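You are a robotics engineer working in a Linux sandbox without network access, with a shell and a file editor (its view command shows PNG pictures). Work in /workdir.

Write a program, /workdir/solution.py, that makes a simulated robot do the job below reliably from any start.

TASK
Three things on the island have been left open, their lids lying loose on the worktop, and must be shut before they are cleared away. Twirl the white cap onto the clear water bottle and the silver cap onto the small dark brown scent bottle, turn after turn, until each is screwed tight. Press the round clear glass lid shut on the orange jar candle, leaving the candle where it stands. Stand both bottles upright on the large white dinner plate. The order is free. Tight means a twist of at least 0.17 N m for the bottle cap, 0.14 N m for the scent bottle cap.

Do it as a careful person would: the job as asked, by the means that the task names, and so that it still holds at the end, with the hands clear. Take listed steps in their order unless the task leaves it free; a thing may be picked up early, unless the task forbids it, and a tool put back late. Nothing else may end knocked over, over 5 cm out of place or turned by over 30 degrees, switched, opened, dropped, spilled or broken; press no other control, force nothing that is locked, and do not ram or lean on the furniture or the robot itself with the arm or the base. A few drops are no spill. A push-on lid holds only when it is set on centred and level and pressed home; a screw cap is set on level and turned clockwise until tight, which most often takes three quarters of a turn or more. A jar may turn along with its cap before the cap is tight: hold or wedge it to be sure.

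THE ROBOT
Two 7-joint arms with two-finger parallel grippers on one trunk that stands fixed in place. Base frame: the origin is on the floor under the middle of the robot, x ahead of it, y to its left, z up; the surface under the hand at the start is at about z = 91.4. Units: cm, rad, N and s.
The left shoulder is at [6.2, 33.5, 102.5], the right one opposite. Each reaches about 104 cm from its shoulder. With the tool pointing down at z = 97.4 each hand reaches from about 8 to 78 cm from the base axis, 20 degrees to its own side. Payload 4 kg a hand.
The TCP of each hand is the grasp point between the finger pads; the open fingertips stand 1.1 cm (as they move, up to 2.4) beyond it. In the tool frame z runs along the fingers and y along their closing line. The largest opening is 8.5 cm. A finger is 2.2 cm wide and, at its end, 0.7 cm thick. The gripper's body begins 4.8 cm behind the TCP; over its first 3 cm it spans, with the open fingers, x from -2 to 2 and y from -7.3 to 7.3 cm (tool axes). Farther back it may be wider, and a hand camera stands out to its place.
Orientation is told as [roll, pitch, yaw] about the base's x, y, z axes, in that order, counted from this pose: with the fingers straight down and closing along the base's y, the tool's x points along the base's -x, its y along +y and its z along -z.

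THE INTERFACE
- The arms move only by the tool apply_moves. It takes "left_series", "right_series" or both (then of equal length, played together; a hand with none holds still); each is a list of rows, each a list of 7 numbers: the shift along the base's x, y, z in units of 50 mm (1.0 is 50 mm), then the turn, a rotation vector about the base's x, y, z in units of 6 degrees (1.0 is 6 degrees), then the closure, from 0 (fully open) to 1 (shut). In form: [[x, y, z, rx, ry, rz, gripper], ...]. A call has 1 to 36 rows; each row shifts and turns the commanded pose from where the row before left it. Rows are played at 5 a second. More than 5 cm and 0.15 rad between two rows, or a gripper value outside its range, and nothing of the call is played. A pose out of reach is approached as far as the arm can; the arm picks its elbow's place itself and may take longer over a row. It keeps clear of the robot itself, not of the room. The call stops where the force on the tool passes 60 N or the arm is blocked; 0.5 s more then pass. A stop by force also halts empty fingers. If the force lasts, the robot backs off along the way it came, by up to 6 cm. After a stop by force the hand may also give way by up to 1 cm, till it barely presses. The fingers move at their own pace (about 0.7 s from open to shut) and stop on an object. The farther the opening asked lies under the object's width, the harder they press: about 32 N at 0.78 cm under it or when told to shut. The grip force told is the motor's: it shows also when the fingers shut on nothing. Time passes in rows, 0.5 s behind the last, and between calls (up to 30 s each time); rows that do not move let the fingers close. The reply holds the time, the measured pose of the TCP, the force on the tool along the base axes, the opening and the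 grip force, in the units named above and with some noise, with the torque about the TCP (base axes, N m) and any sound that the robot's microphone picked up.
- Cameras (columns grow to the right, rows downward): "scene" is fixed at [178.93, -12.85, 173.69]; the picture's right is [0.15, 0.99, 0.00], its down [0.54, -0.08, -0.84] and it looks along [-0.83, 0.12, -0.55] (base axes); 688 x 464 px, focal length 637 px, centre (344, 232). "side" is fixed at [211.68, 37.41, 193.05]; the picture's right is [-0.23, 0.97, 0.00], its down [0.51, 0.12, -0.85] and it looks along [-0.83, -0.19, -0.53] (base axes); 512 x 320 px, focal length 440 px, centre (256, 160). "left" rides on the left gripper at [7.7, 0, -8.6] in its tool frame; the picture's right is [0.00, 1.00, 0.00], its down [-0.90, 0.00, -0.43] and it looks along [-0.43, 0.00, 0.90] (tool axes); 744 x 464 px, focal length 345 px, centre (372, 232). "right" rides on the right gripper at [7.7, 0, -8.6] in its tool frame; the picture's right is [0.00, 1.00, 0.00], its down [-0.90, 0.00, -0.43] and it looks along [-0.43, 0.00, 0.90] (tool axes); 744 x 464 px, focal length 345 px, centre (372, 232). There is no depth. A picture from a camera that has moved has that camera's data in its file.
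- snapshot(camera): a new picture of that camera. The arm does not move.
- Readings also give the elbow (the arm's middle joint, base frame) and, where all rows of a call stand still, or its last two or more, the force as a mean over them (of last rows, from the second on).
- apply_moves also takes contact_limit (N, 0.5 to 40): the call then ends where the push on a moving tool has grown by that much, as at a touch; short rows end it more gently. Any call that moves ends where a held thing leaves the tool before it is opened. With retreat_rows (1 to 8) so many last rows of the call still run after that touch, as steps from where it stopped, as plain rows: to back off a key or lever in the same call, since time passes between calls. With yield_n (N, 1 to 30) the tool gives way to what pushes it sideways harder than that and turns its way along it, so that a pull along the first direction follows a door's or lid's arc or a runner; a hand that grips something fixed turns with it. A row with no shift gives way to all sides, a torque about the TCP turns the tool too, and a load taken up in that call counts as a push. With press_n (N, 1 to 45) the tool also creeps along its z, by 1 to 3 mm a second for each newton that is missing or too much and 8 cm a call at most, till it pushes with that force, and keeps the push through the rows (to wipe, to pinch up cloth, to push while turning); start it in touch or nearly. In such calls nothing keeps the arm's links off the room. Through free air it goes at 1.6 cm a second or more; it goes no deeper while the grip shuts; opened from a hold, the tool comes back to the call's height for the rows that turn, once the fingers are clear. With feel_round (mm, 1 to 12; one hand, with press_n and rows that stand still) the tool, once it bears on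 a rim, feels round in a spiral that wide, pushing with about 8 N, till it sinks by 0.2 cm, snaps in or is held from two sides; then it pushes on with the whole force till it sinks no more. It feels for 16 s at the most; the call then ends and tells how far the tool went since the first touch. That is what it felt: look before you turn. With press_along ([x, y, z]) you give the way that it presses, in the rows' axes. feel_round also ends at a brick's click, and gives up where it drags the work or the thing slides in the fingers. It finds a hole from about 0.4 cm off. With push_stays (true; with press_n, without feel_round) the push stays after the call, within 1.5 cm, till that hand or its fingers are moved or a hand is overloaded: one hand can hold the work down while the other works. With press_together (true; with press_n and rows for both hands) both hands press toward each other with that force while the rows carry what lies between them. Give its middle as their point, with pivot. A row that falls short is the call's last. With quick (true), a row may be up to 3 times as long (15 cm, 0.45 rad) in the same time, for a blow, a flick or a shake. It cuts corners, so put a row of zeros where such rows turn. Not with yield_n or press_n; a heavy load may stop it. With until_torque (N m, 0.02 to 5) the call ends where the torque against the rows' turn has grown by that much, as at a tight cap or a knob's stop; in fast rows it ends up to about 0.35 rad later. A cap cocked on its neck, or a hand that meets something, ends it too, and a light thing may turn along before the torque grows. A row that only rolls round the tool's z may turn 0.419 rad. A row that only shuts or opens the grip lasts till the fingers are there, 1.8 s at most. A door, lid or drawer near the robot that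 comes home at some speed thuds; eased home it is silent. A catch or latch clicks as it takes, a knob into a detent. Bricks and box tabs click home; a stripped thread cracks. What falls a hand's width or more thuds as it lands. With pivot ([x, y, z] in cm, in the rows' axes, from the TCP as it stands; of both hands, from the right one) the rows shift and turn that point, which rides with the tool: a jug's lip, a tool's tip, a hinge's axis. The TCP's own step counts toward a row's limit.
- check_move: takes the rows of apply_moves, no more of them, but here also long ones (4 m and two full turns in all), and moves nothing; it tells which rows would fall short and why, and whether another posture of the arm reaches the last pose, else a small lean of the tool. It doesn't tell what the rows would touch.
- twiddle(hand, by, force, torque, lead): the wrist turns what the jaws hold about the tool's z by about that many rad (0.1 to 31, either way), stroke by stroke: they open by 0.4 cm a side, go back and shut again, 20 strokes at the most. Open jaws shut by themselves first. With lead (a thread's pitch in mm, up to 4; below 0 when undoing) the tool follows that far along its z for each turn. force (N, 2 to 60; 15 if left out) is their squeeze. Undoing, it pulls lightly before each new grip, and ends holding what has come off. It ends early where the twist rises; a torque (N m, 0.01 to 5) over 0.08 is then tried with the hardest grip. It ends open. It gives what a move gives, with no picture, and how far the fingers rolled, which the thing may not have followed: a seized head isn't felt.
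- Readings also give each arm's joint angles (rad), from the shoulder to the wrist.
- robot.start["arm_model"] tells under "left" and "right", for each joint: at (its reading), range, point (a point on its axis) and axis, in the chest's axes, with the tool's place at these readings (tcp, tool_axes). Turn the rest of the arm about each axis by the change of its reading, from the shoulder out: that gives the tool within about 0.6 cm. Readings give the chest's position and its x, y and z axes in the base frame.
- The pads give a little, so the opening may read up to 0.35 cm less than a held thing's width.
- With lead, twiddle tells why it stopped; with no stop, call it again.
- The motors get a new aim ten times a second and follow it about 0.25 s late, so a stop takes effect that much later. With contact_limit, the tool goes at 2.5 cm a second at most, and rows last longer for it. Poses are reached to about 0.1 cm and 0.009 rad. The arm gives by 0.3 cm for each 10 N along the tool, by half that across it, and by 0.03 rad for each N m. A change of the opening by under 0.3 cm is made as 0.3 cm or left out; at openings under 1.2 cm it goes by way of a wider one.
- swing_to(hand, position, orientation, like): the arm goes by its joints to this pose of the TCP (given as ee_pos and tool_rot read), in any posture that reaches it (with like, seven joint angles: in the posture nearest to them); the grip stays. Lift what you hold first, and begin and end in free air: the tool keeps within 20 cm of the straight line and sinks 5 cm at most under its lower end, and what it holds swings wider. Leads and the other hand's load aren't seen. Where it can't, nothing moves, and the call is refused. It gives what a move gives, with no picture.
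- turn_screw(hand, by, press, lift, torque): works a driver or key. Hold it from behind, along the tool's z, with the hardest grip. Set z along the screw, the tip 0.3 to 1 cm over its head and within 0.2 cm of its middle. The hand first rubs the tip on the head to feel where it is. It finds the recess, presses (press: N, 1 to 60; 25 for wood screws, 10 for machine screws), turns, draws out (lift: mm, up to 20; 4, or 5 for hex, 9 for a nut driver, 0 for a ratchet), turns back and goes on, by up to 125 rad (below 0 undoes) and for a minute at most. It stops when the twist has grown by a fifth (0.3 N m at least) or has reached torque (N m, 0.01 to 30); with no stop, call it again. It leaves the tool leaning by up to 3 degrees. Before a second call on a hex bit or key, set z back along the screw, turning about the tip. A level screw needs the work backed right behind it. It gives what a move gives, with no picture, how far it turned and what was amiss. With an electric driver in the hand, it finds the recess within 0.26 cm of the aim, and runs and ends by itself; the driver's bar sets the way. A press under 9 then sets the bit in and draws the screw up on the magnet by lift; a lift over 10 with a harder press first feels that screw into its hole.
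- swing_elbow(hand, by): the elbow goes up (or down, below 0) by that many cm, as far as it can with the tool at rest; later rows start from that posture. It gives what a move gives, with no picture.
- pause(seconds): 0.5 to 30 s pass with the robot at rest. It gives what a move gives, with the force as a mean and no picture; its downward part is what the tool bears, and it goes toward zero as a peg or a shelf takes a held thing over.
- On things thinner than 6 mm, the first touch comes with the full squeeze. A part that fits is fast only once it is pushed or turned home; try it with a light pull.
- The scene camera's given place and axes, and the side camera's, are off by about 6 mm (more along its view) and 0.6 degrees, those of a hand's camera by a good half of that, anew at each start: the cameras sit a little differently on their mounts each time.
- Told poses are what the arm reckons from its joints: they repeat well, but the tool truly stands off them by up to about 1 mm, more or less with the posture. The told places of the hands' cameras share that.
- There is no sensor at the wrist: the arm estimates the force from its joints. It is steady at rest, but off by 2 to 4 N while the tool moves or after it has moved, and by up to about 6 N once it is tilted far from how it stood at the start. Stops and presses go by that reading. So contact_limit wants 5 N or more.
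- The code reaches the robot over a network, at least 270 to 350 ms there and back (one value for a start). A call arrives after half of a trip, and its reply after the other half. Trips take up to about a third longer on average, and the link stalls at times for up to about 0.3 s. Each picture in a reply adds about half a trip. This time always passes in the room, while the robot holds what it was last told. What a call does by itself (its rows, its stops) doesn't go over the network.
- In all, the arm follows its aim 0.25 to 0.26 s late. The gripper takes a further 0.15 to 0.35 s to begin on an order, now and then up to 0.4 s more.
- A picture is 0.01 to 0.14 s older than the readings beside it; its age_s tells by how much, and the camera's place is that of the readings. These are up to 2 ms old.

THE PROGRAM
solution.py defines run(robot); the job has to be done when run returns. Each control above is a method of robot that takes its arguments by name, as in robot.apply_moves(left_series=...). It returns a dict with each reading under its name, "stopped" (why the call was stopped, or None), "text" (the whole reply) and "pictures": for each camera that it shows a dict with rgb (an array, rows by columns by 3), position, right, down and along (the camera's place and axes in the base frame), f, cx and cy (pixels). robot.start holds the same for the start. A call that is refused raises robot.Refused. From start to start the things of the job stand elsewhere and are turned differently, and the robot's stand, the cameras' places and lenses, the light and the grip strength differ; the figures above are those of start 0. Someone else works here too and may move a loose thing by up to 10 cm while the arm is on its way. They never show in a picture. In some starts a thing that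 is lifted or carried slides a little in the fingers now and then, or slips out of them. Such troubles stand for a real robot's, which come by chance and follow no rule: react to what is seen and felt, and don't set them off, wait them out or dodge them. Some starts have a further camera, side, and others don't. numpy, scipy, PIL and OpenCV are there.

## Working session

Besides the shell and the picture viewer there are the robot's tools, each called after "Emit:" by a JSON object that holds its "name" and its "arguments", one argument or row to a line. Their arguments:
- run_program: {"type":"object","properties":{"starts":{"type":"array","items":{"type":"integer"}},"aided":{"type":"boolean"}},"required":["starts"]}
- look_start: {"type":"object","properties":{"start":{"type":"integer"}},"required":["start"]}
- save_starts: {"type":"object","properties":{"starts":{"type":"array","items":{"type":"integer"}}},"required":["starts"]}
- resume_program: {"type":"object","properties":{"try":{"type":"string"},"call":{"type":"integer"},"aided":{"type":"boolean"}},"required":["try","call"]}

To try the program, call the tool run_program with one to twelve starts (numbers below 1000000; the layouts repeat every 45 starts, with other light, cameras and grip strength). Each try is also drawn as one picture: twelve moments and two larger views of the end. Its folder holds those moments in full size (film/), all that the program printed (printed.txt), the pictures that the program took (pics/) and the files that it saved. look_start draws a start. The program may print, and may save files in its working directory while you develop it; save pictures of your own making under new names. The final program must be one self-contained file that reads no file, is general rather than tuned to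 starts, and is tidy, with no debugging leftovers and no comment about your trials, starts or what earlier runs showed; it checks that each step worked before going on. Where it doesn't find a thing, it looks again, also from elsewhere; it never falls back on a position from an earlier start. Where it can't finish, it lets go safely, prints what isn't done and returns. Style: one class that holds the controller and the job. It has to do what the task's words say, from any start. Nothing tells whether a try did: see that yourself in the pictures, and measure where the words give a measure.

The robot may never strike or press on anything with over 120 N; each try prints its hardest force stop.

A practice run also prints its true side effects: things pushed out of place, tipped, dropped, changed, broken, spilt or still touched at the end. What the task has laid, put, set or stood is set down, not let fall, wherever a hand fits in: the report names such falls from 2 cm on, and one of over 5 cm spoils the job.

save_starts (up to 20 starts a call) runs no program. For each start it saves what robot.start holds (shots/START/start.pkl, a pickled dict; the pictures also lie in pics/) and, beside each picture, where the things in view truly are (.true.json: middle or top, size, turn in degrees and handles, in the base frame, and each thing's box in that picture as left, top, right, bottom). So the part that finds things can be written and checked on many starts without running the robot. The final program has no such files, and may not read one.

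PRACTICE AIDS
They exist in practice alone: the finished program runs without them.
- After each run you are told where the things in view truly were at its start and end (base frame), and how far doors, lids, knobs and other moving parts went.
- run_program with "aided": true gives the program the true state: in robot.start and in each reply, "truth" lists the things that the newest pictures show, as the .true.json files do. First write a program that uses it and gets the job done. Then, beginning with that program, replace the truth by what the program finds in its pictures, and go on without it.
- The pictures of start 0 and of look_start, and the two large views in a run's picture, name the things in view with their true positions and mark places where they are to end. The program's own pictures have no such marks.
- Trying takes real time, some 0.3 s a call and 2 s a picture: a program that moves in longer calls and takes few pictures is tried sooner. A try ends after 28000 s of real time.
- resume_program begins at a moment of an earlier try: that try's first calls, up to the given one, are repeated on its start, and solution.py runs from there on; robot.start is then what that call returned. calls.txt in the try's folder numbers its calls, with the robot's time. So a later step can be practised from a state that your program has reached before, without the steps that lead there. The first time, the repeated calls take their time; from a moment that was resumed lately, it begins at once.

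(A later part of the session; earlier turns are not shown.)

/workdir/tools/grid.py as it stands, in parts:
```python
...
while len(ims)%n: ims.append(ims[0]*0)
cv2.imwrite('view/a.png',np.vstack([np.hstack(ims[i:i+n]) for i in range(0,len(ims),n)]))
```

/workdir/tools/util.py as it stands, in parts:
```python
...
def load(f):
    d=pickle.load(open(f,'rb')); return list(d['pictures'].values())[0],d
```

```bash
cd /workdir; cut -c1-260 runs/011_start36/printed.txt | grep -v "^{" 
```

```text
  #1 t=1 apply_moves l  p=[34.15, 15.74, 122.41] w=8.51 gf=0 F=[-0.1, -1.0, -0.5] Tz=-0.01 q=[0.4, 0.1, -0.2, 1.2, 0.0, 1.9, 2.6]  (1s)
  #2 t=10 swing_to l  p=[42.04, 20.03, 134.0] w=8.51 gf=0 F=[0.2, -1.3, 1.2] Tz=0.04 q=[0.4, -0.1, -0.0, 1.1, 0.1, 1.6, -0.2]  (8s)
  #4 t=13 apply_moves l  p=[65.94, 13.94, 130.01] w=8.51 gf=0 F=[1.7, -0.3, -2.0] Tz=0.02 q=[0.4, 0.2, 0.0, 1.1, 0.1, 1.0, -0.1]  (3s)
  #6 t=19 swing_to l  p=[20.98, 58.97, 126.46] w=8.51 gf=0 F=[1.5, -1.7, -1.2] Tz=0.01 q=[-1.0, -0.1, 0.1, 1.3, 0.0, 1.8, -0.0]  (5s)
  #7 t=20 apply_moves r  p=[35.12, -13.49, 122.44] w=8.51 gf=0 F=[-1.9, -0.1, -0.3] Tz=-0.08 q=[0.5, 0.1, -0.1, 1.2, 0.0, 1.9, 2.5]  (2s)
  #8 t=29 swing_to r  p=[42.08, -19.99, 134.01] w=8.51 gf=0 F=[-2.5, -2.7, -1.3] Tz=-0.17 q=[0.4, -0.1, -0.0, 1.1, 0.1, 1.6, -0.2]  (10s)
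  #10 t=32 apply_moves r  p=[65.96, -13.96, 129.97] w=8.51 gf=0 F=[-2.5, 0.2, -1.7] Tz=-0.18 q=[0.4, 0.2, 0.0, 1.1, 0.1, 1.0, -0.1]  (3s)
  #12 t=37 swing_to r  p=[20.95, -58.98, 126.42] w=8.51 gf=0 F=[-0.1, 0.9, -0.4] Tz=0.12 q=[-1.0, -0.1, 0.1, 1.3, 0.0, 1.8, -0.0]  (4s)
  #15 t=39 apply_moves l  p=[21.03, 58.98, 126.44] w=8.51 gf=0 F=[0.0, -0.8, -1.4] Tz=0.09 q=[-1.0, -0.1, 0.1, 1.3, 0.0, 1.8, -0.0]  (2s)
  #16 t=49 swing_to l  p=[34.99, -9.1, 122.36] w=8.51 gf=0 F=[1.1, -3.6, -2.7] Tz=-0.15 q=[0.4, 0.0, -0.1, 2.1, 1.4, -0.9, -1.1]  (11s)
  #18 t=52 apply_moves l  p=[35.0, -9.25, 100.54] w=8.51 gf=0 F=[1.0, -2.9, -2.7] Tz=0.07 q=[0.5, 0.6, 0.0, 2.4, 1.0, -1.3, -0.1]  (3s)
  #20 t=54 apply_moves l  p=[35.57, -13.13, 99.01] w=8.51 gf=0 F=[2.2, -2.8, -2.1] Tz=-0.19 q=[0.5, 0.6, -0.0, 2.3, 0.9, -1.2, -0.1]  (3s)
  #21 t=55 apply_moves l  p=[35.58, -13.09, 99.04] w=8.51 gf=0 F=[1.5, -2.9, -2.1] Tz=-0.12 q=[0.5, 0.6, -0.0, 2.4, 0.9, -1.2, -0.1]  (2s)
  #22 t=58 apply_moves l  p=[35.6, -13.06, 99.04] w=6.16 gf=19 F=[1.4, -2.4, -1.7] Tz=-0.11 q=[0.5, 0.6, -0.0, 2.4, 0.9, -1.2, -0.1]  (4s)
   true water bottle [35.6, -13.2, 100.6] yaw -144.0 tilt 0 [91.4, 109.7] in tool [ 1.56  0.02 -0.19]
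  #24 t=60 apply_moves r  p=[21.0, -58.98, 126.41] w=4.93 gf=0 F=[-0.2, -0.4, -0.9] Tz=-0.03 q=[-1.0, -0.1, 0.1, 1.3, 0.0, 1.8, -0.0]  (4s)
  #25 t=64 swing_to r  p=[39.01, -29.97, 122.45] w=4.93 gf=0 F=[0.7, -1.7, -1.5] Tz=0.11 q=[-0.0, 0.1, -0.1, 1.2, 0.0, 1.9, -0.0]  (10s)
  #27 t=67 apply_moves r  p=[39.02, -30.02, 97.34] w=4.93 gf=0 F=[-0.7, -0.7, 0.1] Tz=0.09 q=[-0.0, 0.2, -0.1, 2.0, 0.0, 1.0, -0.0]  (6s)
  #29 t=69 apply_moves r  p=[38.99, -29.98, 94.25] w=4.93 gf=0 F=[0.4, -1.2, -0.5] Tz=0.15 q=[-0.0, 0.2, -0.1, 2.0, 0.0, 0.9, -0.0]  (4s)
  #30 t=70 apply_moves r  p=[39.03, -29.99, 94.07] w=4.93 gf=0 F=[-0.1, -0.6, -1.4] Tz=0.22 q=[-0.0, 0.2, -0.1, 2.0, 0.0, 0.9, -0.0]  (2s)
  #31 t=72 apply_moves r  p=[39.02, -29.99, 93.94] w=4.93 gf=0 F=[-0.6, -1.1, -0.8] Tz=0.17 q=[-0.0, 0.2, -0.1, 2.0, 0.0, 0.9, -0.0]  (3s)
  #32 t=74 apply_moves r  p=[39.0, -29.99, 93.86] w=3.17 gf=20 F=[-1.0, -1.4, -2.0] Tz=0.09 q=[-0.0, 0.2, -0.1, 2.0, 0.0, 0.9, -0.0]  (6s)
   true white cap [39.0, -29.9, 92.1] yaw -90.0 tilt 0 [91.5, 92.7] in tool [ 0.01 -0.09  1.76]
  #34 t=78 apply_moves r  p=[33.06, -14.76, 116.3] w=3.17 gf=19 F=[-0.8, 0.1, -0.9] Tz=0.12 q=[0.2, 0.0, -0.4, 1.4, 0.0, 1.7, -0.0]  (11s)
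   true water bottle [35.6, -13.2, 100.6] yaw -144.0 tilt 0 [91.4, 109.7] in tool [ 2.9   0.07 15.71]
   true white cap [33.1, -14.8, 114.5] yaw -62.0 tilt 1 [113.8, 115.1] in tool [0.   0.05 1.8 ]
  #36 t=81 apply_moves r  p=[35.52, -13.19, 113.62] w=3.17 gf=20 F=[0.2, -0.1, -0.4] Tz=0.11 q=[0.3, 0.1, -0.4, 1.5, 0.0, 1.6, -0.0]  (5s)
  #37 t=82 apply_moves r  p=[35.62, -13.15, 112.66] w=3.17 gf=19 F=[0.0, 1.0, 0.3] Tz=0.23 q=[0.3, 0.1, -0.4, 1.5, 0.0, 1.6, -0.0]  (4s)
  #38 t=83 apply_moves r  p=[35.59, -13.15, 112.56] w=3.17 gf=19 F=[-0.1, 0.5, 0.8] Tz=0.26 q=[0.3, 0.1, -0.4, 1.5, 0.0, 1.5, -0.0]  (3s)
  #39 t=84 apply_moves r  p=[35.55, -13.12, 112.68] w=3.17 gf=19 F=[-1.4, 0.9, -1.3] Tz=0.07 q=[0.3, 0.1, -0.4, 1.5, 0.0, 1.5, -0.0]  (2s)
  #40 t=85 apply_moves r  p=[35.59, -13.26, 112.54] w=3.17 gf=19 F=[-1.3, 0.6, -1.3] Tz=0.12 q=[0.3, 0.1, -0.4, 1.5, 0.0, 1.5, -0.0]  (2s)
   true white cap [35.6, -13.2, 110.7] yaw -62.0 tilt 0 [110.1, 111.4] in tool [ 0.03 -0.05  1.84]
   true water bottle [35.6, -13.2, 100.6] yaw -144.0 tilt 0 [91.4, 109.7] in tool [-1.000e-02 -7.000e-02  1.194e+01]
  #42 t=88 apply_moves r {'contact_limit': 6.0} p=[35.59, -13.15, 111.49] w=3.17 gf=19 F=[-1.6, -0.6, 0.0] Tz=0.11 q=[0.3, 0.1, -0.4, 1.5, 0.0, 1.5, -0.0] stopped in row 9 (right hand): touch (7s)
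sunk [-0.01546638 -0.00927013  0.7101785 ]
   true white cap [35.6, -13.1, 109.7] yaw -62.0 tilt 0 [109.0, 110.3] in tool [ 0.04 -0.04  1.79]
   true water bottle [35.6, -13.1, 100.6] yaw -144.0 tilt 0 [91.4, 109.7] in tool [ 0.06 -0.04 10.89]
  #44 t=119 twiddle r {'by': 14.0, 'force': 15, 'torque': 0.32, 'lead': 3.0} p=[35.62, -13.19, 111.21] w=4.77 gf=0 F=[-0.6, 0.5, -1.6] Tz=0.14 q=[0.3, 0.1, -0.3, 1.5, 0.0, 1.5, -0.7] fingers rolled: 4.643; strokes: 4; stopped: the twist at the wrist rose to th
   true white cap [35.6, -13.2, 109.4] yaw 24.0 tilt 0 [108.7, 110.0] in tool [-0.01  0.02  1.81]
   true water bottle [35.6, -13.1, 100.6] yaw -149.0 tilt 0 [91.4, 109.7] in tool [ 0.03 -0.05 10.61]
  #46 t=122 apply_moves r  p=[35.6, -13.22, 115.17] w=4.77 gf=0 F=[-0.5, 1.0, -1.9] Tz=-0.08 q=[0.3, 0.1, -0.3, 1.4, 0.0, 1.6, -0.7]  (5s)
  #47 t=123 apply_moves r  p=[35.6, -13.21, 122.44] w=4.77 gf=0 F=[-1.4, 0.0, -1.9] Tz=0.06 q=[0.4, 0.1, -0.3, 1.1, 0.0, 1.9, -0.7]  (5s)
  #48 t=128 swing_to r  p=[21.02, -58.96, 126.44] w=4.77 gf=0 F=[0.5, 1.3, -1.0] Tz=0.00 q=[-1.0, -0.1, 0.1, 1.3, 0.0, 1.8, -0.0]  (10s)
  #49 t=136 apply_moves l  p=[72.37, 6.69, 113.07] w=6.11 gf=18 F=[-0.5, -4.5, -2.7] Tz=0.59 q=[0.3, 0.5, 0.2, 1.8, 0.8, -0.7, -0.6]  (19s)
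  #50 t=141 apply_moves l  p=[92.73, 17.62, 103.25] w=6.11 gf=18 F=[-0.2, -1.7, -1.6] Tz=0.44 q=[0.4, 0.9, 0.5, 1.3, 0.3, -0.5, -0.6]  (13s)
   true water bottle [92.8, 17.6, 104.8] yaw -78.0 tilt 0 [95.6, 114.0] in tool [ 1.53  0.   -0.25]
  #52 t=147 apply_moves l {'contact_limit': 6.0} p=[92.78, 17.63, 99.66] w=6.16 gf=19 F=[0.8, -1.7, 0.1] Tz=0.42 q=[0.4, 1.0, 0.5, 1.4, 0.2, -0.6, -0.6] stopped in row 23 (left hand): touch (11s)
  #53 t=149 apply_moves l  p=[92.78, 17.63, 99.66] w=8.16 gf=0 F=[1.3, -2.6, -0.6] Tz=0.49 q=[0.4, 1.0, 0.5, 1.4, 0.2, -0.5, -0.6]  (3s)
  #54 t=151 apply_moves l  p=[84.83, 19.02, 101.11] w=8.16 gf=0 F=[1.2, -3.0, -2.8] Tz=0.55 q=[0.5, 0.8, 0.5, 1.7, 0.2, -0.7, -0.5]  (2s)
  #55 t=154 apply_moves l  p=[84.88, 19.0, 122.28] w=8.16 gf=0 F=[-0.9, -1.0, -0.8] Tz=0.24 q=[0.3, 0.5, 0.3, 1.4, 0.6, -0.2, -0.7]  (3s)
   true water bottle [92.8, 17.6, 101.2] yaw -78.0 tilt 0 [92.0, 110.3] in tool [-1.905e+01  1.000e-02  1.209e+01]
  #57 t=162 swing_to l  p=[21.07, 58.99, 126.42] w=8.16 gf=0 F=[1.5, -2.8, -1.1] Tz=0.13 q=[-1.0, -0.1, 0.0, 1.3, 0.0, 1.8, -0.0]  (7s)
  #58 t=164 apply_moves r  p=[20.97, -59.04, 126.45] w=8.51 gf=0 F=[-1.0, -0.2, -2.7] Tz=0.04 q=[-1.0, -0.1, 0.1, 1.3, 0.0, 1.8, 0.0]  (2s)
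  #59 t=174 swing_to r  p=[54.82, -0.66, 122.4] w=8.51 gf=0 F=[-0.9, 0.4, 0.3] Tz=-0.16 q=[0.1, 0.3, -0.0, 1.8, 1.5, -1.2, -1.1]  (8s)
  #61 t=177 apply_moves r  p=[54.94, -0.63, 98.68] w=8.51 gf=0 F=[-2.9, 0.5, 0.0] Tz=-0.27 q=[0.0, 0.8, -0.0, 2.0, 1.3, -1.3, -0.3]  (3s)
  #63 t=179 apply_moves r  p=[57.22, 7.08, 97.24] w=8.51 gf=0 F=[-1.7, -0.8, -0.3] Tz=-0.20 q=[0.2, 0.8, -0.1, 1.9, 1.1, -1.2, -0.3]  (3s)
  #64 t=180 apply_moves r  p=[57.16, 6.94, 97.17] w=8.51 gf=0 F=[-2.5, -0.2, -0.5] Tz=-0.42 q=[0.2, 0.8, -0.1, 1.9, 1.1, -1.2, -0.3]  (1s)
  #65 t=183 apply_moves r  p=[57.18, 6.94, 97.19] w=4.40 gf=20 F=[-1.7, -0.1, -0.4] Tz=-0.39 q=[0.2, 0.8, -0.1, 1.9, 1.1, -1.2, -0.3]  (3s)
   true scent bottle [57.2, 7.0, 97.6] yaw -107.0 tilt 0 [91.4, 103.8] in tool [0.41 0.   0.  ]
  #67 t=185 apply_moves l  p=[21.07, 58.99, 126.42] w=4.48 gf=0 F=[0.6, -1.7, -0.3] Tz=0.05 q=[-1.0, -0.1, 0.0, 1.3, 0.0, 1.8, -0.0]  (3s)
  #68 t=190 swing_to l  p=[38.98, 10.05, 122.38] w=4.48 gf=0 F=[0.9, 0.2, 1.0] Tz=-0.01 q=[0.6, 0.3, -0.0, 1.0, 0.0, 1.9, 0.0]  (10s)
  #70 t=194 apply_moves l  p=[39.03, 9.96, 97.55] w=4.48 gf=0 F=[-1.8, -2.1, 2.2] Tz=0.12 q=[0.6, 0.3, -0.0, 1.7, 0.0, 1.1, -0.0]  (5s)
  #72 t=196 apply_moves l  p=[38.98, 9.99, 94.26] w=4.48 gf=0 F=[-1.3, -2.5, 0.8] Tz=-0.08 q=[0.6, 0.3, -0.0, 1.8, 0.0, 1.0, -0.0]  (4s)
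  #73 t=197 apply_moves l  p=[38.98, 9.98, 94.06] w=4.48 gf=0 F=[-0.9, -1.3, 1.5] Tz=-0.10 q=[0.6, 0.3, -0.0, 1.8, 0.0, 1.0, -0.0]  (2s)
  #74 t=198 apply_moves l  p=[39.0, 9.97, 93.96] w=4.48 gf=0 F=[-0.2, -2.4, 0.7] Tz=-0.05 q=[0.6, 0.3, -0.0, 1.8, 0.0, 1.0, -0.0]  (2s)
  #75 t=199 apply_moves l  p=[39.05, 10.04, 93.97] w=4.48 gf=0 F=[-0.8, -2.5, 0.6] Tz=-0.04 q=[0.6, 0.3, -0.0, 1.8, 0.0, 1.0, -0.0]  (2s)
  #76 t=200 apply_moves l  p=[38.99, 9.96, 94.07] w=4.48 gf=0 F=[-0.8, -1.4, 0.0] Tz=-0.03 q=[0.6, 0.3, -0.0, 1.8, 0.0, 1.0, -0.0]  (2s)
  #77 t=203 apply_moves l  p=[38.99, 9.97, 94.07] w=2.69 gf=19 F=[-0.7, -1.4, -0.1] Tz=-0.04 q=[0.6, 0.3, -0.0, 1.8, 0.0, 1.0, -0.0]  (4s)
   true silver cap [39.0, 10.0, 92.2] yaw -90.0 tilt 0 [91.4, 93.0] in tool [-0.01 -0.03  1.87]
  #79 t=207 apply_moves l  p=[54.5, 8.42, 110.33] w=2.69 gf=19 F=[-2.0, -1.3, -0.6] Tz=-0.02 q=[0.5, 0.6, 0.0, 0.9, -0.0, 1.7, 0.0]  (8s)
   true scent bottle [57.2, 7.0, 97.6] yaw -107.0 tilt 0 [91.4, 103.8] in tool [3.020e+00 1.000e-02 1.274e+01]
   true silver cap [54.5, 8.4, 108.4] yaw -82.0 tilt 0 [107.6, 109.2] in tool [0.01 0.01 1.93]
  #81 t=209 apply_moves l  p=[57.16, 6.99, 108.02] w=2.69 gf=19 F=[-1.7, -0.8, 0.3] Tz=0.04 q=[0.5, 0.7, 0.0, 0.8, -0.0, 1.7, 0.0]  (5s)
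  #82 t=210 apply_moves l  p=[57.27, 7.06, 107.02] w=2.69 gf=19 F=[-0.9, -0.7, -0.9] Tz=-0.01 q=[0.5, 0.7, 0.0, 0.8, -0.0, 1.7, 0.0]  (3s)
  #83 t=211 apply_moves l  p=[57.15, 6.99, 106.87] w=2.69 gf=19 F=[-0.6, -0.6, 0.6] Tz=-0.04 q=[0.5, 0.7, 0.0, 0.8, -0.0, 1.6, 0.0]  (3s)
  #84 t=212 apply_moves l  p=[57.24, 6.98, 106.91] w=2.69 gf=19 F=[-0.3, -0.7, -0.4] Tz=-0.04 q=[0.5, 0.7, 0.0, 0.8, -0.0, 1.6, 0.0]  (2s)
  #85 t=213 apply_moves l  p=[57.16, 6.99, 107.06] w=2.69 gf=19 F=[0.2, -0.6, -1.5] Tz=-0.08 q=[0.5, 0.7, 0.0, 0.8, -0.0, 1.7, 0.0]  (2s)
   true silver cap [57.2, 7.0, 105.1] yaw -82.0 tilt 0 [104.3, 105.9] in tool [ 0.03 -0.03  1.96]
   true scent bottle [57.2, 7.0, 97.6] yaw -107.0 tilt 0 [91.4, 103.8] in tool [ 0.03 -0.05  9.46]
  #87 t=217 apply_moves l {'contact_limit': 6.0} p=[57.21, 7.0, 105.4] w=2.69 gf=19 F=[-1.4, 0.1, 3.0] Tz=0.09 q=[0.5, 0.7, 0.0, 0.9, -0.0, 1.6, 0.0]  (7s)
sunk [-0.00765875  0.01265954  1.1300429 ]
   true silver cap [57.2, 7.0, 103.5] yaw -82.0 tilt 0 [102.7, 104.4] in tool [-0.01  0.    1.9 ]
   true scent bottle [57.2, 7.0, 97.6] yaw -107.0 tilt 0 [91.4, 103.8] in tool [-0.01  0.    7.8 ]
  #89 t=247 twiddle l {'by': 14.0, 'force': 15, 'torque': 0.29000000000000004, 'lead': 3.0} p=[57.19, 7.01, 105.11] w=4.08 gf=0 F=[0.1, -3.2, 0.4] Tz=-0.03 q=[0.4, 0.7, -0.2, 0.9, 0.1, 1.6, 0.7] fingers rolled: 4.555; strokes: 4; stopped: the twist at the wris
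   true silver cap [57.2, 7.0, 103.2] yaw 8.0 tilt 0 [102.4, 104.0] in tool [ 0.   -0.    1.91]
   true scent bottle [57.2, 7.0, 97.6] yaw -107.0 tilt 0 [91.4, 103.8] in tool [-0.02  0.01  7.51]
  #91 t=249 apply_moves l  p=[57.18, 7.08, 109.1] w=4.08 gf=0 F=[-0.9, 0.4, -1.2] Tz=-0.05 q=[0.4, 0.7, -0.2, 0.8, 0.1, 1.7, 0.7]  (4s)
  #92 t=251 apply_moves l  p=[57.15, 7.06, 122.33] w=4.08 gf=0 F=[0.6, -1.2, -2.1] Tz=0.06 q=[0.4, 0.4, -0.2, 0.8, 0.1, 1.6, 0.7]  (3s)
  #93 t=256 swing_to l  p=[21.03, 58.97, 126.45] w=4.08 gf=0 F=[-0.3, -1.1, -0.4] Tz=-0.04 q=[-1.0, -0.1, 0.1, 1.3, 0.0, 1.8, -0.0]  (9s)
  #94 t=261 apply_moves r  p=[84.59, 18.69, 101.42] w=4.40 gf=19 F=[-3.2, 0.8, -3.6] Tz=-0.45 q=[0.7, 1.1, 0.2, 1.1, -0.0, -0.4, -0.1]  (12s)
   true scent bottle [84.4, 18.6, 98.8] yaw -149.0 tilt 1 [92.5, 105.0] in tool [-2.62 -0.03  0.15]
  #96 t=265 apply_moves r {'contact_limit': 6.0} p=[84.53, 18.7, 100.3] w=4.40 gf=19 F=[-0.8, 2.1, -1.1] Tz=-0.50 q=[0.7, 1.1, 0.2, 1.1, -0.0, -0.5, -0.1] stopped in row 10 (right hand): touch (6s)
  #97 t=266 apply_moves r  p=[84.54, 18.7, 100.29] w=6.40 gf=0 F=[-0.6, 1.5, -1.3] Tz=-0.38 q=[0.7, 1.1, 0.2, 1.1, -0.0, -0.5, -0.1]  (3s)
  #98 t=268 apply_moves r  p=[77.74, 14.57, 101.79] w=6.40 gf=0 F=[-2.2, 0.6, -1.3] Tz=-0.47 q=[0.7, 0.9, 0.2, 1.5, -0.0, -0.7, -0.1]  (4s)
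  #99 t=271 apply_moves r  p=[77.76, 14.49, 122.38] w=6.40 gf=0 F=[-3.7, 0.6, -1.4] Tz=-0.45 q=[0.7, 0.6, 0.1, 1.2, 0.0, -0.2, -0.1]  (5s)
   true scent bottle [84.3, 18.6, 97.6] yaw -149.0 tilt 0 [91.4, 103.8] in tool [-23.48  -0.08  11.05]
  #101 t=273 apply_moves r  p=[77.71, 14.51, 122.37] w=8.48 gf=0 F=[-4.0, 0.4, -1.3] Tz=-0.43 q=[0.7, 0.6, 0.1, 1.2, -0.0, -0.2, -0.1]  (3s)
  #102 t=277 swing_to r  p=[79.31, -9.04, 122.4] w=8.48 gf=0 F=[0.6, 0.6, -0.7] Tz=0.01 q=[0.3, 0.6, 0.0, 0.7, -0.0, 1.0, 0.0]  (12s)
  #103 t=279 apply_moves r  p=[79.27, -9.06, 115.82] w=8.48 gf=0 F=[-2.4, 0.2, -2.9] Tz=-0.16 q=[0.3, 0.8, 0.0, 0.6, -0.0, 1.2, 0.0]  (5s)
MOVED dinner plate [88.6 18.2 91.4] [101.1  20.5  91.4] tilt 0 t 279.1
MOVED water bottle [92.8 17.6 92. ] [105.2  19.3  92. ] tilt 0 t 279.1
  #105 t=281 apply_moves r  p=[79.26, -9.06, 115.86] w=8.48 gf=0 F=[-2.4, 0.5, -2.2] Tz=-0.14 q=[0.3, 0.8, 0.0, 0.6, -0.0, 1.2, 0.0]  (4s)
  #106 t=282 apply_moves r  p=[79.33, -9.03, 122.48] w=8.48 gf=0 F=[-2.0, -1.0, -0.5] Tz=-0.15 q=[0.3, 0.6, 0.0, 0.7, -0.0, 1.0, 0.0]  (4s)
  #107 t=285 swing_to r  p=[64.41, -30.29, 122.37] w=8.48 gf=0 F=[-1.5, -0.9, -1.4] Tz=0.18 q=[0.1, 0.2, 0.0, 1.2, -0.0, 1.1, 0.0]  (7s)
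  #108 t=287 apply_moves r  p=[64.42, -30.26, 108.5] w=8.48 gf=0 F=[-1.1, 1.8, -2.3] Tz=-0.07 q=[0.0, 0.3, 0.0, 1.6, -0.0, 0.7, 0.0]  (5s)
  #110 t=290 apply_moves r  p=[64.42, -30.23, 108.45] w=3.23 gf=0 F=[-0.6, 2.6, -2.4] Tz=-0.03 q=[0.0, 0.3, 0.0, 1.6, -0.0, 0.7, 0.0]  (5s)
  #111 t=291 apply_moves r  p=[64.43, -30.29, 122.39] w=3.20 gf=0 F=[-1.5, 0.4, -1.2] Tz=0.03 q=[0.1, 0.2, 0.0, 1.2, -0.0, 1.1, 0.0]  (5s)
  #112 t=297 swing_to r  p=[60.93, -30.4, 122.45] w=3.20 gf=0 F=[0.8, 0.0, -1.4] Tz=-0.06 q=[0.1, -0.1, 0.1, 1.8, -0.0, 0.4, -1.6]  (13s)
  #113 t=300 apply_moves r  p=[60.86, -30.47, 97.99] w=3.20 gf=0 F=[-0.4, -1.8, -2.4] Tz=0.28 q=[0.0, 0.3, -0.0, 2.3, -0.0, -0.5, -1.5]  (8s)
  #115 t=302 apply_moves r  p=[62.45, -30.36, 95.22] w=3.20 gf=0 F=[-1.1, 0.5, -1.1] Tz=-0.11 q=[0.0, 0.4, -0.0, 2.3, -0.0, -0.6, -1.6]  (5s)
  #116 t=303 apply_moves r  p=[62.36, -30.32, 94.77] w=3.20 gf=0 F=[-2.1, -1.4, 1.0] Tz=0.19 q=[0.0, 0.4, -0.0, 2.3, -0.0, -0.6, -1.6]  (3s)
  #117 t=307 apply_moves r  p=[65.49, -30.23, 95.8] w=3.23 gf=0 F=[-1.6, -1.0, -1.6] Tz=-0.04 q=[0.0, 0.6, -0.0, 2.3, 0.0, -1.1, -1.6]  (11s)
  #118 t=309 apply_moves r  p=[65.51, -30.18, 95.85] w=1.09 gf=20 F=[-2.0, -1.0, -1.8] Tz=-0.03 q=[0.0, 0.6, -0.0, 2.3, 0.0, -1.1, -1.6]  (4s)
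   true glass lid [71.7, -30.0, 93.4] yaw -90.0 tilt 15 [91.0, 95.8] in tool [0.11 0.39 6.65]
  #120 t=312 apply_moves r  p=[65.04, -30.32, 98.93] w=1.04 gf=20 F=[-1.0, -1.1, -2.8] Tz=-0.18 q=[0.0, 0.9, -0.0, 2.4, 0.0, -1.7, -1.6]  (10s)
   true glass lid [71.6, -30.1, 98.3] yaw -90.0 tilt 1 [97.1, 99.5] in tool [0.09 0.63 6.56]
  #122 t=318 apply_moves r  p=[78.33, -9.37, 106.1] w=1.04 gf=20 F=[-2.1, 0.8, -2.3] Tz=-0.28 q=[0.2, 0.8, -0.1, 1.8, 0.0, -1.0, -1.5]  (16s)
   true glass lid [84.6, -7.4, 105.6] yaw -75.0 tilt 2 [104.3, 106.8] in tool [0.1  0.52 6.57]
  #125 t=320 apply_moves r  p=[78.41, -9.32, 105.03] w=1.04 gf=20 F=[-2.3, 0.6, -1.8] Tz=-0.28 q=[0.2, 0.8, -0.1, 1.8, 0.0, -1.1, -1.5]  (4s)
  #126 t=322 apply_moves r  p=[78.28, -9.23, 105.13] w=1.04 gf=20 F=[-2.5, 0.1, -1.8] Tz=-0.24 q=[0.2, 0.8, -0.1, 1.8, -0.0, -1.1, -1.5]  (4s)
  #127 t=323 apply_moves r  p=[78.33, -9.22, 104.95] w=1.04 gf=20 F=[-1.1, 1.0, -1.4] Tz=-0.31 q=[0.2, 0.8, -0.1, 1.8, 0.0, -1.0, -1.5]  (3s)
  #128 t=324 apply_moves r  p=[78.29, -9.19, 104.98] w=1.04 gf=20 F=[-1.4, 1.6, -1.6] Tz=-0.41 q=[0.2, 0.8, -0.1, 1.8, -0.0, -1.1, -1.5]  (3s)
   true glass lid [84.6, -7.3, 104.4] yaw -75.0 tilt 1 [103.2, 105.6] in tool [0.14 0.57 6.59]
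   true jar candle [84.6, -7.3, 97.1] yaw 72.0 tilt 0 [91.4, 102.7] in tool [0.16 7.87 6.6 ]
  #130 t=327 apply_moves r {'contact_limit': 6.0} p=[78.36, -9.24, 104.08] w=1.04 gf=20 F=[-1.5, 0.4, 0.1] Tz=-0.15 q=[0.2, 0.8, -0.1, 1.8, -0.0, -1.1, -1.5] stopped in row 9 (right hand): touch (8s)
   true glass lid [84.6, -7.3, 103.5] yaw -75.0 tilt 2 [102.3, 104.7] in tool [0.07 0.63 6.53]
   true jar candle [84.6, -7.3, 97.1] yaw 72.0 tilt 0 [91.4, 102.7] in tool [0.08 7.03 6.48]
  #132 t=329 apply_moves r  p=[78.35, -9.23, 104.44] w=1.63 gf=0 F=[-2.5, -1.1, 0.0] Tz=-0.05 q=[0.2, 0.8, -0.1, 1.8, -0.0, -1.1, -1.5]  (5s)
  #133 t=330 apply_moves r  p=[78.33, -9.24, 104.35] w=1.68 gf=0 F=[-2.4, -1.0, 0.1] Tz=-0.06 q=[0.2, 0.8, -0.1, 1.8, -0.0, -1.1, -1.5]  (3s)
  #134 t=333 apply_moves r  p=[75.49, -10.11, 104.36] w=1.73 gf=0 F=[-3.1, 0.1, -2.2] Tz=-0.21 q=[0.2, 0.8, -0.1, 1.9, -0.0, -1.2, -1.5]  (7s)
   true glass lid [84.6, -7.3, 102.8] yaw -75.0 tilt 0 [101.7, 103.9] in tool [0.13 1.63 9.52]
   true jar candle [84.6, -7.3, 97.1] yaw 72.0 tilt 0 [91.4, 102.7] in tool [0.14 7.33 9.48]
  #136 t=335 apply_moves r  p=[75.54, -10.22, 110.38] w=1.73 gf=0 F=[-2.7, 1.0, -3.5] Tz=-0.48 q=[0.2, 0.6, -0.1, 1.9, -0.0, -1.0, -1.5]  (4s)
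  #137 t=337 apply_moves r  p=[75.52, -10.22, 122.41] w=1.73 gf=0 F=[-0.6, 1.1, -2.5] Tz=-0.44 q=[0.2, 0.4, -0.1, 1.8, -0.0, -0.6, -1.5]  (5s)
  #138 t=343 swing_to r  p=[83.87, -7.52, 122.45] w=1.73 gf=0 F=[-0.5, -0.3, -1.7] Tz=-0.04 q=[0.3, 0.7, -0.0, 0.6, 0.0, 1.0, -0.0]  (16s)
  #139 t=345 apply_moves r  p=[83.95, -7.46, 112.3] w=1.73 gf=0 F=[-1.8, 0.9, 0.2] Tz=-0.01 q=[0.3, 0.8, -0.0, 0.6, 0.0, 1.0, -0.0]  (6s)
   true glass lid [84.6, -7.3, 102.8] yaw -75.0 tilt 0 [101.7, 103.9] in tool [-5.66  0.07  7.66]
   true jar candle [84.6, -7.3, 97.1] yaw 72.0 tilt 0 [91.4, 102.7] in tool [-9.37  0.08 11.99]
  #141 t=347 apply_moves r  p=[83.96, -7.48, 112.27] w=0.00 gf=16 F=[-1.8, 0.7, 0.0] Tz=-0.01 q=[0.3, 0.8, -0.0, 0.6, 0.0, 1.0, 0.0]  (7s)
  #142 t=348 apply_moves r  p=[83.94, -7.48, 107.92] w=0.00 gf=16 F=[-2.2, -0.1, -0.2] Tz=-0.03 q=[0.3, 0.8, -0.0, 0.7, 0.0, 0.9, -0.0]  (6s)
  #143 t=352 apply_moves r {'contact_limit': 6.0} p=[83.89, -7.53, 106.6] w=0.00 gf=16 F=[-2.8, 0.5, 0.7] Tz=-0.10 q=[0.3, 0.8, -0.0, 0.8, 0.0, 0.8, -0.0] heard: snap; stopped in row 12 (right hand): touch (11s)
touch [-0.03141058 -0.00801396  0.2878206 ]
  #144 t=354 apply_moves r {'press_n': 10, 'press_along': [0, 0, -1]} p=[83.91, -7.53, 106.59] w=0.00 gf=10 F=[-4.1, 0.0, 8.6] Tz=0.08 q=[0.3, 0.8, -0.0, 0.8, 0.0, 0.8, -0.0]  (7s)
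  #145 t=356 apply_moves r {'press_n': 15, 'press_along': [0, 0, -1]} p=[83.9, -7.53, 106.58] w=0.00 gf=10 F=[-5.6, -0.6, 14.4] Tz=0.08 q=[0.3, 0.8, -0.0, 0.8, 0.0, 0.8, -0.0]  (8s)
  #146 t=358 apply_moves r {'press_n': 20, 'press_along': [0, 0, -1]} p=[83.89, -7.53, 106.57] w=0.00 gf=10 F=[-7.4, -1.4, 19.1] Tz=0.08 q=[0.3, 0.8, -0.0, 0.8, 0.0, 0.8, -0.0]  (11s)
  #147 t=360 apply_moves r {'press_n': 25, 'press_along': [0, 0, -1]} p=[83.88, -7.53, 106.56] w=0.00 gf=10 F=[-8.5, -1.6, 24.3] Tz=0.06 q=[0.3, 0.8, -0.0, 0.9, 0.0, 0.8, -0.0]  (8s)
  #148 t=363 apply_moves r {'press_n': 30, 'press_along': [0, 0, -1]} p=[83.93, -7.54, 106.57] w=0.00 gf=16 F=[-3.1, 2.0, 1.4] Tz=-0.01 q=[0.3, 0.8, -0.0, 0.9, 0.0, 0.7, -0.0] stops so far: 1; stopped in row 6 (right hand): the arm was blocked; the commanded p
  #149 t=365 apply_moves r {'press_n': 35, 'press_along': [0, 0, -1]} p=[83.88, -7.58, 106.54] w=0.00 gf=16 F=[-1.2, 1.3, 2.1] Tz=-0.16 q=[0.3, 0.8, -0.0, 1.0, 0.0, 0.6, -0.0] stops so far: 2; stopped in row 6 (right hand): the arm was blocked; the commanded p
  #150 t=367 apply_moves r  p=[83.95, -7.54, 112.22] w=0.00 gf=16 F=[-1.4, 0.8, -0.5] Tz=-0.36 q=[0.3, 0.8, -0.0, 0.6, 0.0, 1.0, -0.0] stops so far: 2 (6s)
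   true glass lid [84.7, -7.3, 102.8] yaw -75.0 tilt 0 [101.7, 103.9] in tool [-5.43 -0.03  7.74]
   true jar candle [84.7, -7.3, 97.1] yaw 72.0 tilt 0 [91.4, 102.7] in tool [-9.08 -0.05 12.12]
SETBACK the lid did not snap home
GAVE UP the lid did not snap home
```

View /workdir/runs/011_start36/film.png

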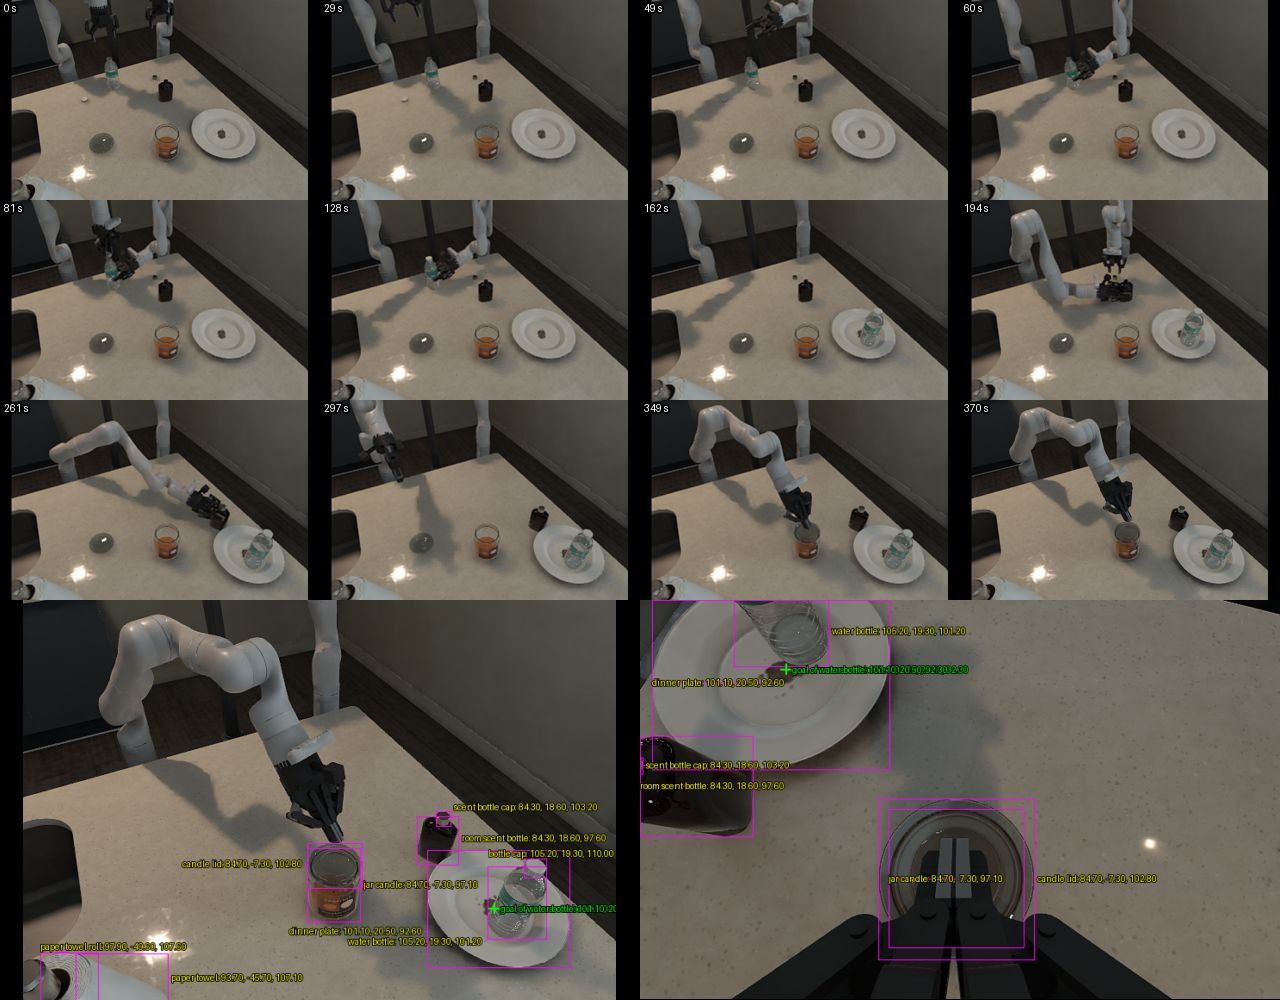

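```bash
cd /workdir; for s in 18 35; do grep -E "true|MOVED|sunk|heard|twiddle" runs/011_start$s/printed.txt | cut -c1-150; echo; done; ls runs/011_start36 | head -50; tail -3 runs/011_start36/calls.txt; nproc
```

```text
   true water bottle [46.5, -19.9, 100.6] yaw 109.0 tilt 0 [91.4, 109.7] in tool [ 1.48 -0.01 -0.23]
   true white cap [60.3, -20.0, 92.0] yaw -90.0 tilt 0 [91.4, 92.6] in tool [-0.   -0.04  1.92]
   true water bottle [46.5, -19.9, 100.6] yaw 109.0 tilt 0 [91.4, 109.7] in tool [ 3.11  0.17 15.72]
   true white cap [43.4, -20.8, 114.4] yaw -85.0 tilt 1 [113.8, 115.0] in tool [-0.08 -0.03  1.91]
   true white cap [46.5, -19.9, 110.7] yaw -85.0 tilt 1 [110.1, 111.3] in tool [-0.05 -0.01  1.88]
   true water bottle [46.5, -19.9, 100.6] yaw 109.0 tilt 0 [91.4, 109.7] in tool [0.000e+00 1.000e-02 1.198e+01]
sunk [-0.02829711  0.0289016   0.66002459]
   true white cap [46.6, -19.9, 109.7] yaw -85.0 tilt 0 [109.0, 110.3] in tool [ 0.01 -0.04  1.85]
   true water bottle [46.5, -19.9, 100.6] yaw 109.0 tilt 0 [91.4, 109.7] in tool [-0.04 -0.08 10.95]
  #45 t=118 twiddle r {'by': 14.0, 'force': 15, 'torque': 0.32, 'lead': 3.0} p=[46.58, -19.86, 111.33] w=4.68 gf=0 F=[-0.5, -1.0, 0.7] Tz=-0.03 q=[0.3
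   true white cap [46.5, -19.9, 109.4] yaw -3.0 tilt 0 [108.8, 110.0] in tool [-0.07  0.05  1.93]
   true water bottle [46.5, -19.9, 100.6] yaw 102.0 tilt 0 [91.4, 109.7] in tool [-0.13 -0.03 10.73]
   true water bottle [89.4, 21.6, 104.7] yaw 147.0 tilt 1 [95.5, 113.9] in tool [ 1.43 -0.05 -0.32]
   true water bottle [87.9, 20.7, 101.2] yaw 103.0 tilt 0 [92.0, 110.3] in tool [-19.44   1.04  10.86]
MOVED water bottle [89.4 21.5 92.3] [87.9 20.7 92. ] tilt 0 t 168.0
   true scent bottle [53.0, 3.6, 97.6] yaw -129.0 tilt 0 [91.4, 103.8] in tool [ 0.4  -0.01 -0.02]
   true silver cap [60.3, 20.0, 92.2] yaw -90.0 tilt 0 [91.4, 93.0] in tool [-0.05 -0.06  1.83]
   true scent bottle [53.0, 3.6, 97.6] yaw -129.0 tilt 0 [91.4, 103.8] in tool [ 3.08 -0.04 12.87]
   true silver cap [50.4, 5.2, 108.7] yaw -109.0 tilt 1 [107.9, 109.5] in tool [ 0.01 -0.06  1.78]
   true silver cap [52.9, 3.6, 104.9] yaw -109.0 tilt 1 [104.1, 105.7] in tool [-0.09 -0.05  1.83]
   true scent bottle [53.0, 3.6, 97.6] yaw -129.0 tilt 0 [91.4, 103.8] in tool [-0.01 -0.09  9.13]
sunk [-0.03735966  0.01355614  1.02031921]
   true silver cap [53.0, 3.6, 103.6] yaw -109.0 tilt 0 [102.7, 104.4] in tool [-0.04 -0.05  1.76]
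   true scent bottle [53.0, 3.6, 97.6] yaw -129.0 tilt 0 [91.4, 103.8] in tool [-0.05 -0.06  7.76]
  #90 t=238 twiddle l {'by': 14.0, 'force': 15, 'torque': 0.29000000000000004, 'lead': 3.0} p=[52.95, 3.61, 105.14] w=4.10 gf=0 F=[0.6, -0.7, 0.8] Tz=
   true silver cap [53.0, 3.6, 103.2] yaw -19.0 tilt 0 [102.4, 104.0] in tool [ 0.04 -0.05  1.94]
   true scent bottle [53.0, 3.6, 97.6] yaw -129.0 tilt 0 [91.4, 103.8] in tool [ 0.07 -0.07  7.54]

   true water bottle [38.7, -30.7, 100.6] yaw 173.0 tilt 1 [91.4, 109.8] in tool [ 1.56 -0.07 -0.23]
   true white cap [48.2, -29.9, 92.0] yaw -90.0 tilt 0 [91.4, 92.6] in tool [-0.03 -0.09  1.94]
   true water bottle [38.7, -30.7, 100.6] yaw 173.0 tilt 1 [91.4, 109.8] in tool [ 3.25  0.04 15.72]
   true white cap [35.6, -30.8, 114.4] yaw -91.0 tilt 1 [113.8, 115.1] in tool [ 0.02 -0.07  1.95]
   true white cap [38.6, -30.7, 110.8] yaw -91.0 tilt 0 [110.1, 111.4] in tool [0.03 0.01 1.88]
   true water bottle [38.7, -30.7, 100.6] yaw 173.0 tilt 1 [91.4, 109.8] in tool [ 0.15 -0.06 12.08]
sunk [ 0.07741856 -0.09162791  0.0098548 ]
sunk [-0.30258144  0.04837209  0.6598548 ]
   true white cap [38.9, -30.8, 109.7] yaw -92.0 tilt 1 [109.0, 110.3] in tool [-0.07 -0.03  1.89]
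   true water bottle [38.8, -30.7, 100.6] yaw 172.0 tilt 1 [91.4, 109.8] in tool [-0.09 -0.15 10.99]
  #47 t=131 twiddle r {'by': 14.0, 'force': 15, 'torque': 0.32, 'lead': 3.0} p=[38.9, -30.8, 111.31] w=4.76 gf=0 F=[0.5, -2.2, 0.2] Tz=-0.08 q=[0.1, 0
   true white cap [38.9, -30.7, 109.4] yaw -8.0 tilt 1 [108.7, 110.0] in tool [-0.04 -0.1   1.91]
   true water bottle [38.8, -30.8, 100.6] yaw 165.0 tilt 1 [91.4, 109.8] in tool [-1.000e-02 -5.000e-02  1.071e+01]
   true water bottle [95.9, 20.3, 105.0] yaw -140.0 tilt 1 [95.8, 114.3] in tool [ 1.67 -0.08 -0.13]
   true water bottle [95.9, 20.1, 101.2] yaw -140.0 tilt 0 [92.0, 110.3] in tool [-19.02   0.22  12.2 ]
   true scent bottle [35.9, 6.5, 97.6] yaw -3.0 tilt 0 [91.4, 103.8] in tool [ 0.42 -0.04 -0.02]
   true silver cap [48.2, 10.1, 92.2] yaw -90.0 tilt 0 [91.4, 93.0] in tool [-0.01 -0.09  1.75]
   true scent bottle [35.9, 6.5, 97.7] yaw -3.0 tilt 1 [91.4, 104.0] in tool [ 3.07  0.04 12.69]
   true silver cap [33.7, 8.5, 108.7] yaw -103.0 tilt 0 [107.9, 109.5] in tool [ 0.1  -0.03  1.69]
   true silver cap [35.9, 6.5, 105.0] yaw -103.0 tilt 0 [104.2, 105.8] in tool [ 0.06 -0.06  1.69]
   true scent bottle [35.9, 6.5, 97.7] yaw -3.0 tilt 1 [91.4, 104.0] in tool [ 0.05 -0.04  8.99]
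sunk [-0.03653588  0.05413381  1.00006687]
   true silver cap [35.9, 6.5, 103.6] yaw -103.0 tilt 0 [102.8, 104.4] in tool [ 0.03 -0.05  1.69]
   true scent bottle [35.9, 6.5, 97.6] yaw -3.0 tilt 0 [91.4, 103.8] in tool [ 0.02 -0.05  7.69]
  #92 t=259 twiddle l {'by': 14.0, 'force': 15, 'torque': 0.29000000000000004, 'lead': 3.0} p=[35.95, 6.4, 105.09] w=4.08 gf=0 F=[1.1, 1.9, 0.8] Tz=0.
   true silver cap [35.9, 6.5, 103.3] yaw -13.0 tilt 0 [102.5, 104.1] in tool [-0.1   0.05  1.79]
   true scent bottle [35.9, 6.5, 97.7] yaw -3.0 tilt 0 [91.5, 103.9] in tool [-0.11  0.04  7.39]
   true scent bottle [88.0, 21.5, 101.7] yaw -58.0 tilt 0 [95.5, 107.9] in tool [ 0.46 -0.07  0.02]
   true scent bottle [87.9, 21.5, 98.2] yaw -58.0 tilt 0 [92.0, 104.4] in tool [-22.8   -0.16  11.36]
   true glass lid [71.7, -30.0, 93.4] yaw -90.0 tilt 15 [91.0, 95.8] in tool [0.04 0.37 6.62]
   true glass lid [71.6, -29.9, 98.5] yaw -90.0 tilt 3 [97.1, 99.8] in tool [0.04 0.39 6.68]
   true glass lid [90.7, -23.2, 105.8] yaw -87.0 tilt 2 [104.5, 107.1] in tool [0.01 0.37 6.57]
   true glass lid [90.7, -23.3, 104.5] yaw -87.0 tilt 2 [103.2, 105.8] in tool [0.03 0.44 6.75]
   true jar candle [90.6, -23.3, 97.1] yaw 70.0 tilt 0 [91.4, 102.7] in tool [-0.01  7.84  6.65]
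   true glass lid [90.7, -23.3, 103.6] yaw -87.0 tilt 3 [102.2, 104.9] in tool [0.04 0.4  6.7 ]
   true jar candle [90.6, -23.3, 97.1] yaw 70.0 tilt 0 [91.4, 102.7] in tool [-0.02  6.89  6.57]
   true glass lid [90.6, -23.3, 102.8] yaw -87.0 tilt 0 [101.7, 103.9] in tool [0.01 1.51 9.6 ]
   true jar candle [90.6, -23.3, 97.1] yaw 70.0 tilt 0 [91.4, 102.7] in tool [-0.03  7.21  9.57]
   true glass lid [90.6, -23.3, 102.8] yaw -87.0 tilt 0 [101.7, 103.9] in tool [-5.62 -0.05  7.74]
   true jar candle [90.6, -23.3, 97.1] yaw 70.0 tilt 0 [91.4, 102.7] in tool [-9.28 -0.09 12.11]
  #148 t=370 apply_moves r {'press_n': 10, 'press_along': [0, 0, -1]} p=[89.83, -23.37, 106.48] w=0.00 gf=12 F=[-2.2, 1.7, 9.2] Tz=-0.23 q=[0.1, 0.9, 

calls.txt
film
film.png
pics
printed.txt
s_003_left_survey.pkl
s_005_left_survey.pkl
s_009_right_survey.pkl
s_011_right_survey.pkl
s_013_scene_survey.pkl
s_014_side_survey.pkl
s_017_left_confirm-water-bottle.pkl
s_019_left_confirm-water-bottle.pkl
s_023_left_note-water-bottle.pkl
s_026_right_confirm-white-cap.pkl
s_028_right_confirm-white-cap.pkl
s_033_right_note-white-cap.pkl
s_035_right_note-water-bottle.pkl
s_041_right_note-white-cap.pkl
s_043_right_note-white-cap.pkl
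s_045_right_note-white-cap.pkl
s_051_left_note-water-bottle.pkl
s_056_left_note-water-bottle.pkl
s_060_right_confirm-scent-bottle.pkl
s_062_right_confirm-scent-bottle.pkl
s_066_right_note-scent-bottle.pkl
s_069_left_confirm-silver-cap.pkl
s_071_left_confirm-silver-cap.pkl
s_078_left_note-silver-cap.pkl
s_080_left_note-scent-bottle.pkl
s_086_left_note-silver-cap.pkl
s_088_left_note-silver-cap.pkl
s_090_left_note-silver-cap.pkl
s_095_right_note-scent-bottle.pkl
s_100_right_note-scent-bottle.pkl
s_104_right_confirm-jar-candle.pkl
s_109_right_confirm-glass-lid.pkl
s_114_right_confirm-glass-lid.pkl
s_119_right_note-glass-lid.pkl
s_121_right_note-glass-lid.pkl
s_123_right_confirm-jar-candle.pkl
s_124_right_note-glass-lid.pkl
s_129_right_note-glass-lid.pkl
s_131_right_note-glass-lid.pkl
s_135_right_note-glass-lid.pkl
s_140_right_note-glass-lid.pkl
s_151_right_note-glass-lid.pkl
s_152_scene_setback.pkl
s_153_left_setback.pkl
s_154_right_setback.pkl
152 368.1 s snapshot
153 368.6 s snapshot
154 369.2 s snapshot
2
```

```bash
cd /workdir; grep -A12 "^  #49 " runs/011_start18/printed.txt | cut -c1-220; cat > tools/show.py <<'E'
import sys,pickle,cv2,numpy as np
# usage: show.py cols scale pkl...
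n=int(sys.argv[1]); sc=float(sys.argv[2]); ims=[]
for f in sys.argv[3:]:
    d=pickle.load(open(f,'rb')); im=cv2.imdecode(d['pic']['rgb'],1)[:,:,::-1]
    im=cv2.resize(np.ascontiguousarray(im),(int(744*sc),int(464*sc)),interpolation=cv2.INTER_AREA)
    cv2.putText(im,'/'.join(f.split('/')[-2:]),(4,14),0,0.45,(0,255,255),1); ims.append(im)
while len(ims)%n: ims.append(ims[0]*0)
cv2.imwrite('view/a.png',np.vstack([np.hstack(ims[i:i+n]) for i in range(0,len(ims),n)]))
E
R=runs/011_start36; python3 tools/show.py 3 0.8 $R/s_003* $R/s_005* $R/s_011* $R/s_017* $R/s_019* $R/s_023* $R/s_028* $R/s_035* $R/s_051* $R/s_056* $R/s_062* $R/s_066*
```

```text
  #49 t=126 swing_to r  p=[20.91, -59.02, 126.42] w=4.68 gf=0 F=[0.7, 1.1, 0.1] Tz=-0.05 q=[-0.9, -0.1, 0.1, 1.3, 0.0, 1.8, -0.0]  (11s)
  #50 t=134 apply_moves l  p=[77.01, 9.54, 113.09] w=5.97 gf=22 F=[-1.9, -0.3, 3.1] Tz=-0.03 q=[0.3, 0.5, -0.0, 1.8, 0.1, -0.5, -0.1]  (22s)
  #51 t=139 apply_moves l  p=[89.41, 21.54, 103.24] w=5.97 gf=23 F=[-1.6, 0.2, 4.7] Tz=-0.18 q=[0.2, 0.8, 0.1, 1.5, 0.1, -0.5, -0.1]  (11s)
   true water bottle [89.4, 21.6, 104.7] yaw 147.0 tilt 1 [95.5, 113.9] in tool [ 1.43 -0.05 -0.32]
  #53 t=145 apply_moves l {'contact_limit': 6.0} p=[89.4, 21.58, 99.73] w=5.97 gf=23 F=[-1.3, -0.7, 6.5] Tz=0.00 q=[0.2, 0.9, 0.1, 1.5, 0.0, -0.6, -0.1] stopped in row 22 (left hand): touch (12s)
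  #54 t=146 apply_moves l  p=[89.4, 21.57, 99.72] w=8.00 gf=0 F=[-1.5, -0.7, 6.2] Tz=0.05 q=[0.2, 0.9, 0.1, 1.5, 0.0, -0.6, -0.1]  (4s)
  #55 t=148 apply_moves l  p=[81.44, 22.64, 101.12] w=8.00 gf=0 F=[-1.3, 1.0, 4.9] Tz=-0.06 q=[0.2, 0.7, 0.1, 1.8, 0.0, -0.8, -0.1]  (3s)
  #56 t=151 apply_moves l  p=[81.49, 22.7, 122.46] w=8.00 gf=0 F=[-2.1, 0.1, 5.7] Tz=-0.11 q=[0.2, 0.4, 0.1, 1.6, 0.1, -0.2, -0.1]  (2s)
   true water bottle [87.9, 20.7, 101.2] yaw 103.0 tilt 0 [92.0, 110.3] in tool [-19.44   1.04  10.86]
  #58 t=158 swing_to l  p=[21.0, 58.97, 126.41] w=8.00 gf=0 F=[0.8, 0.9, -0.1] Tz=0.14 q=[-1.0, -0.1, 0.0, 1.3, 0.0, 1.8, 0.0]  (7s)
  #59 t=160 apply_moves r  p=[20.99, -59.0, 126.41] w=8.50 gf=0 F=[-1.5, 1.6, 1.2] Tz=0.06 q=[-0.9, -0.1, 0.1, 1.3, 0.0, 1.8, -0.0]  (2s)
  #60 t=168 swing_to r  p=[50.46, 0.51, 122.4] w=8.50 gf=0 F=[1.8, 1.6, 3.1] Tz=0.12 q=[0.3, 0.0, -0.1, 2.1, 0.9, -0.7, -0.7]  (7s)
MOVED water bottle [89.4 21.5 92.3] [87.9 20.7 92. ] tilt 0 t 168.0
```

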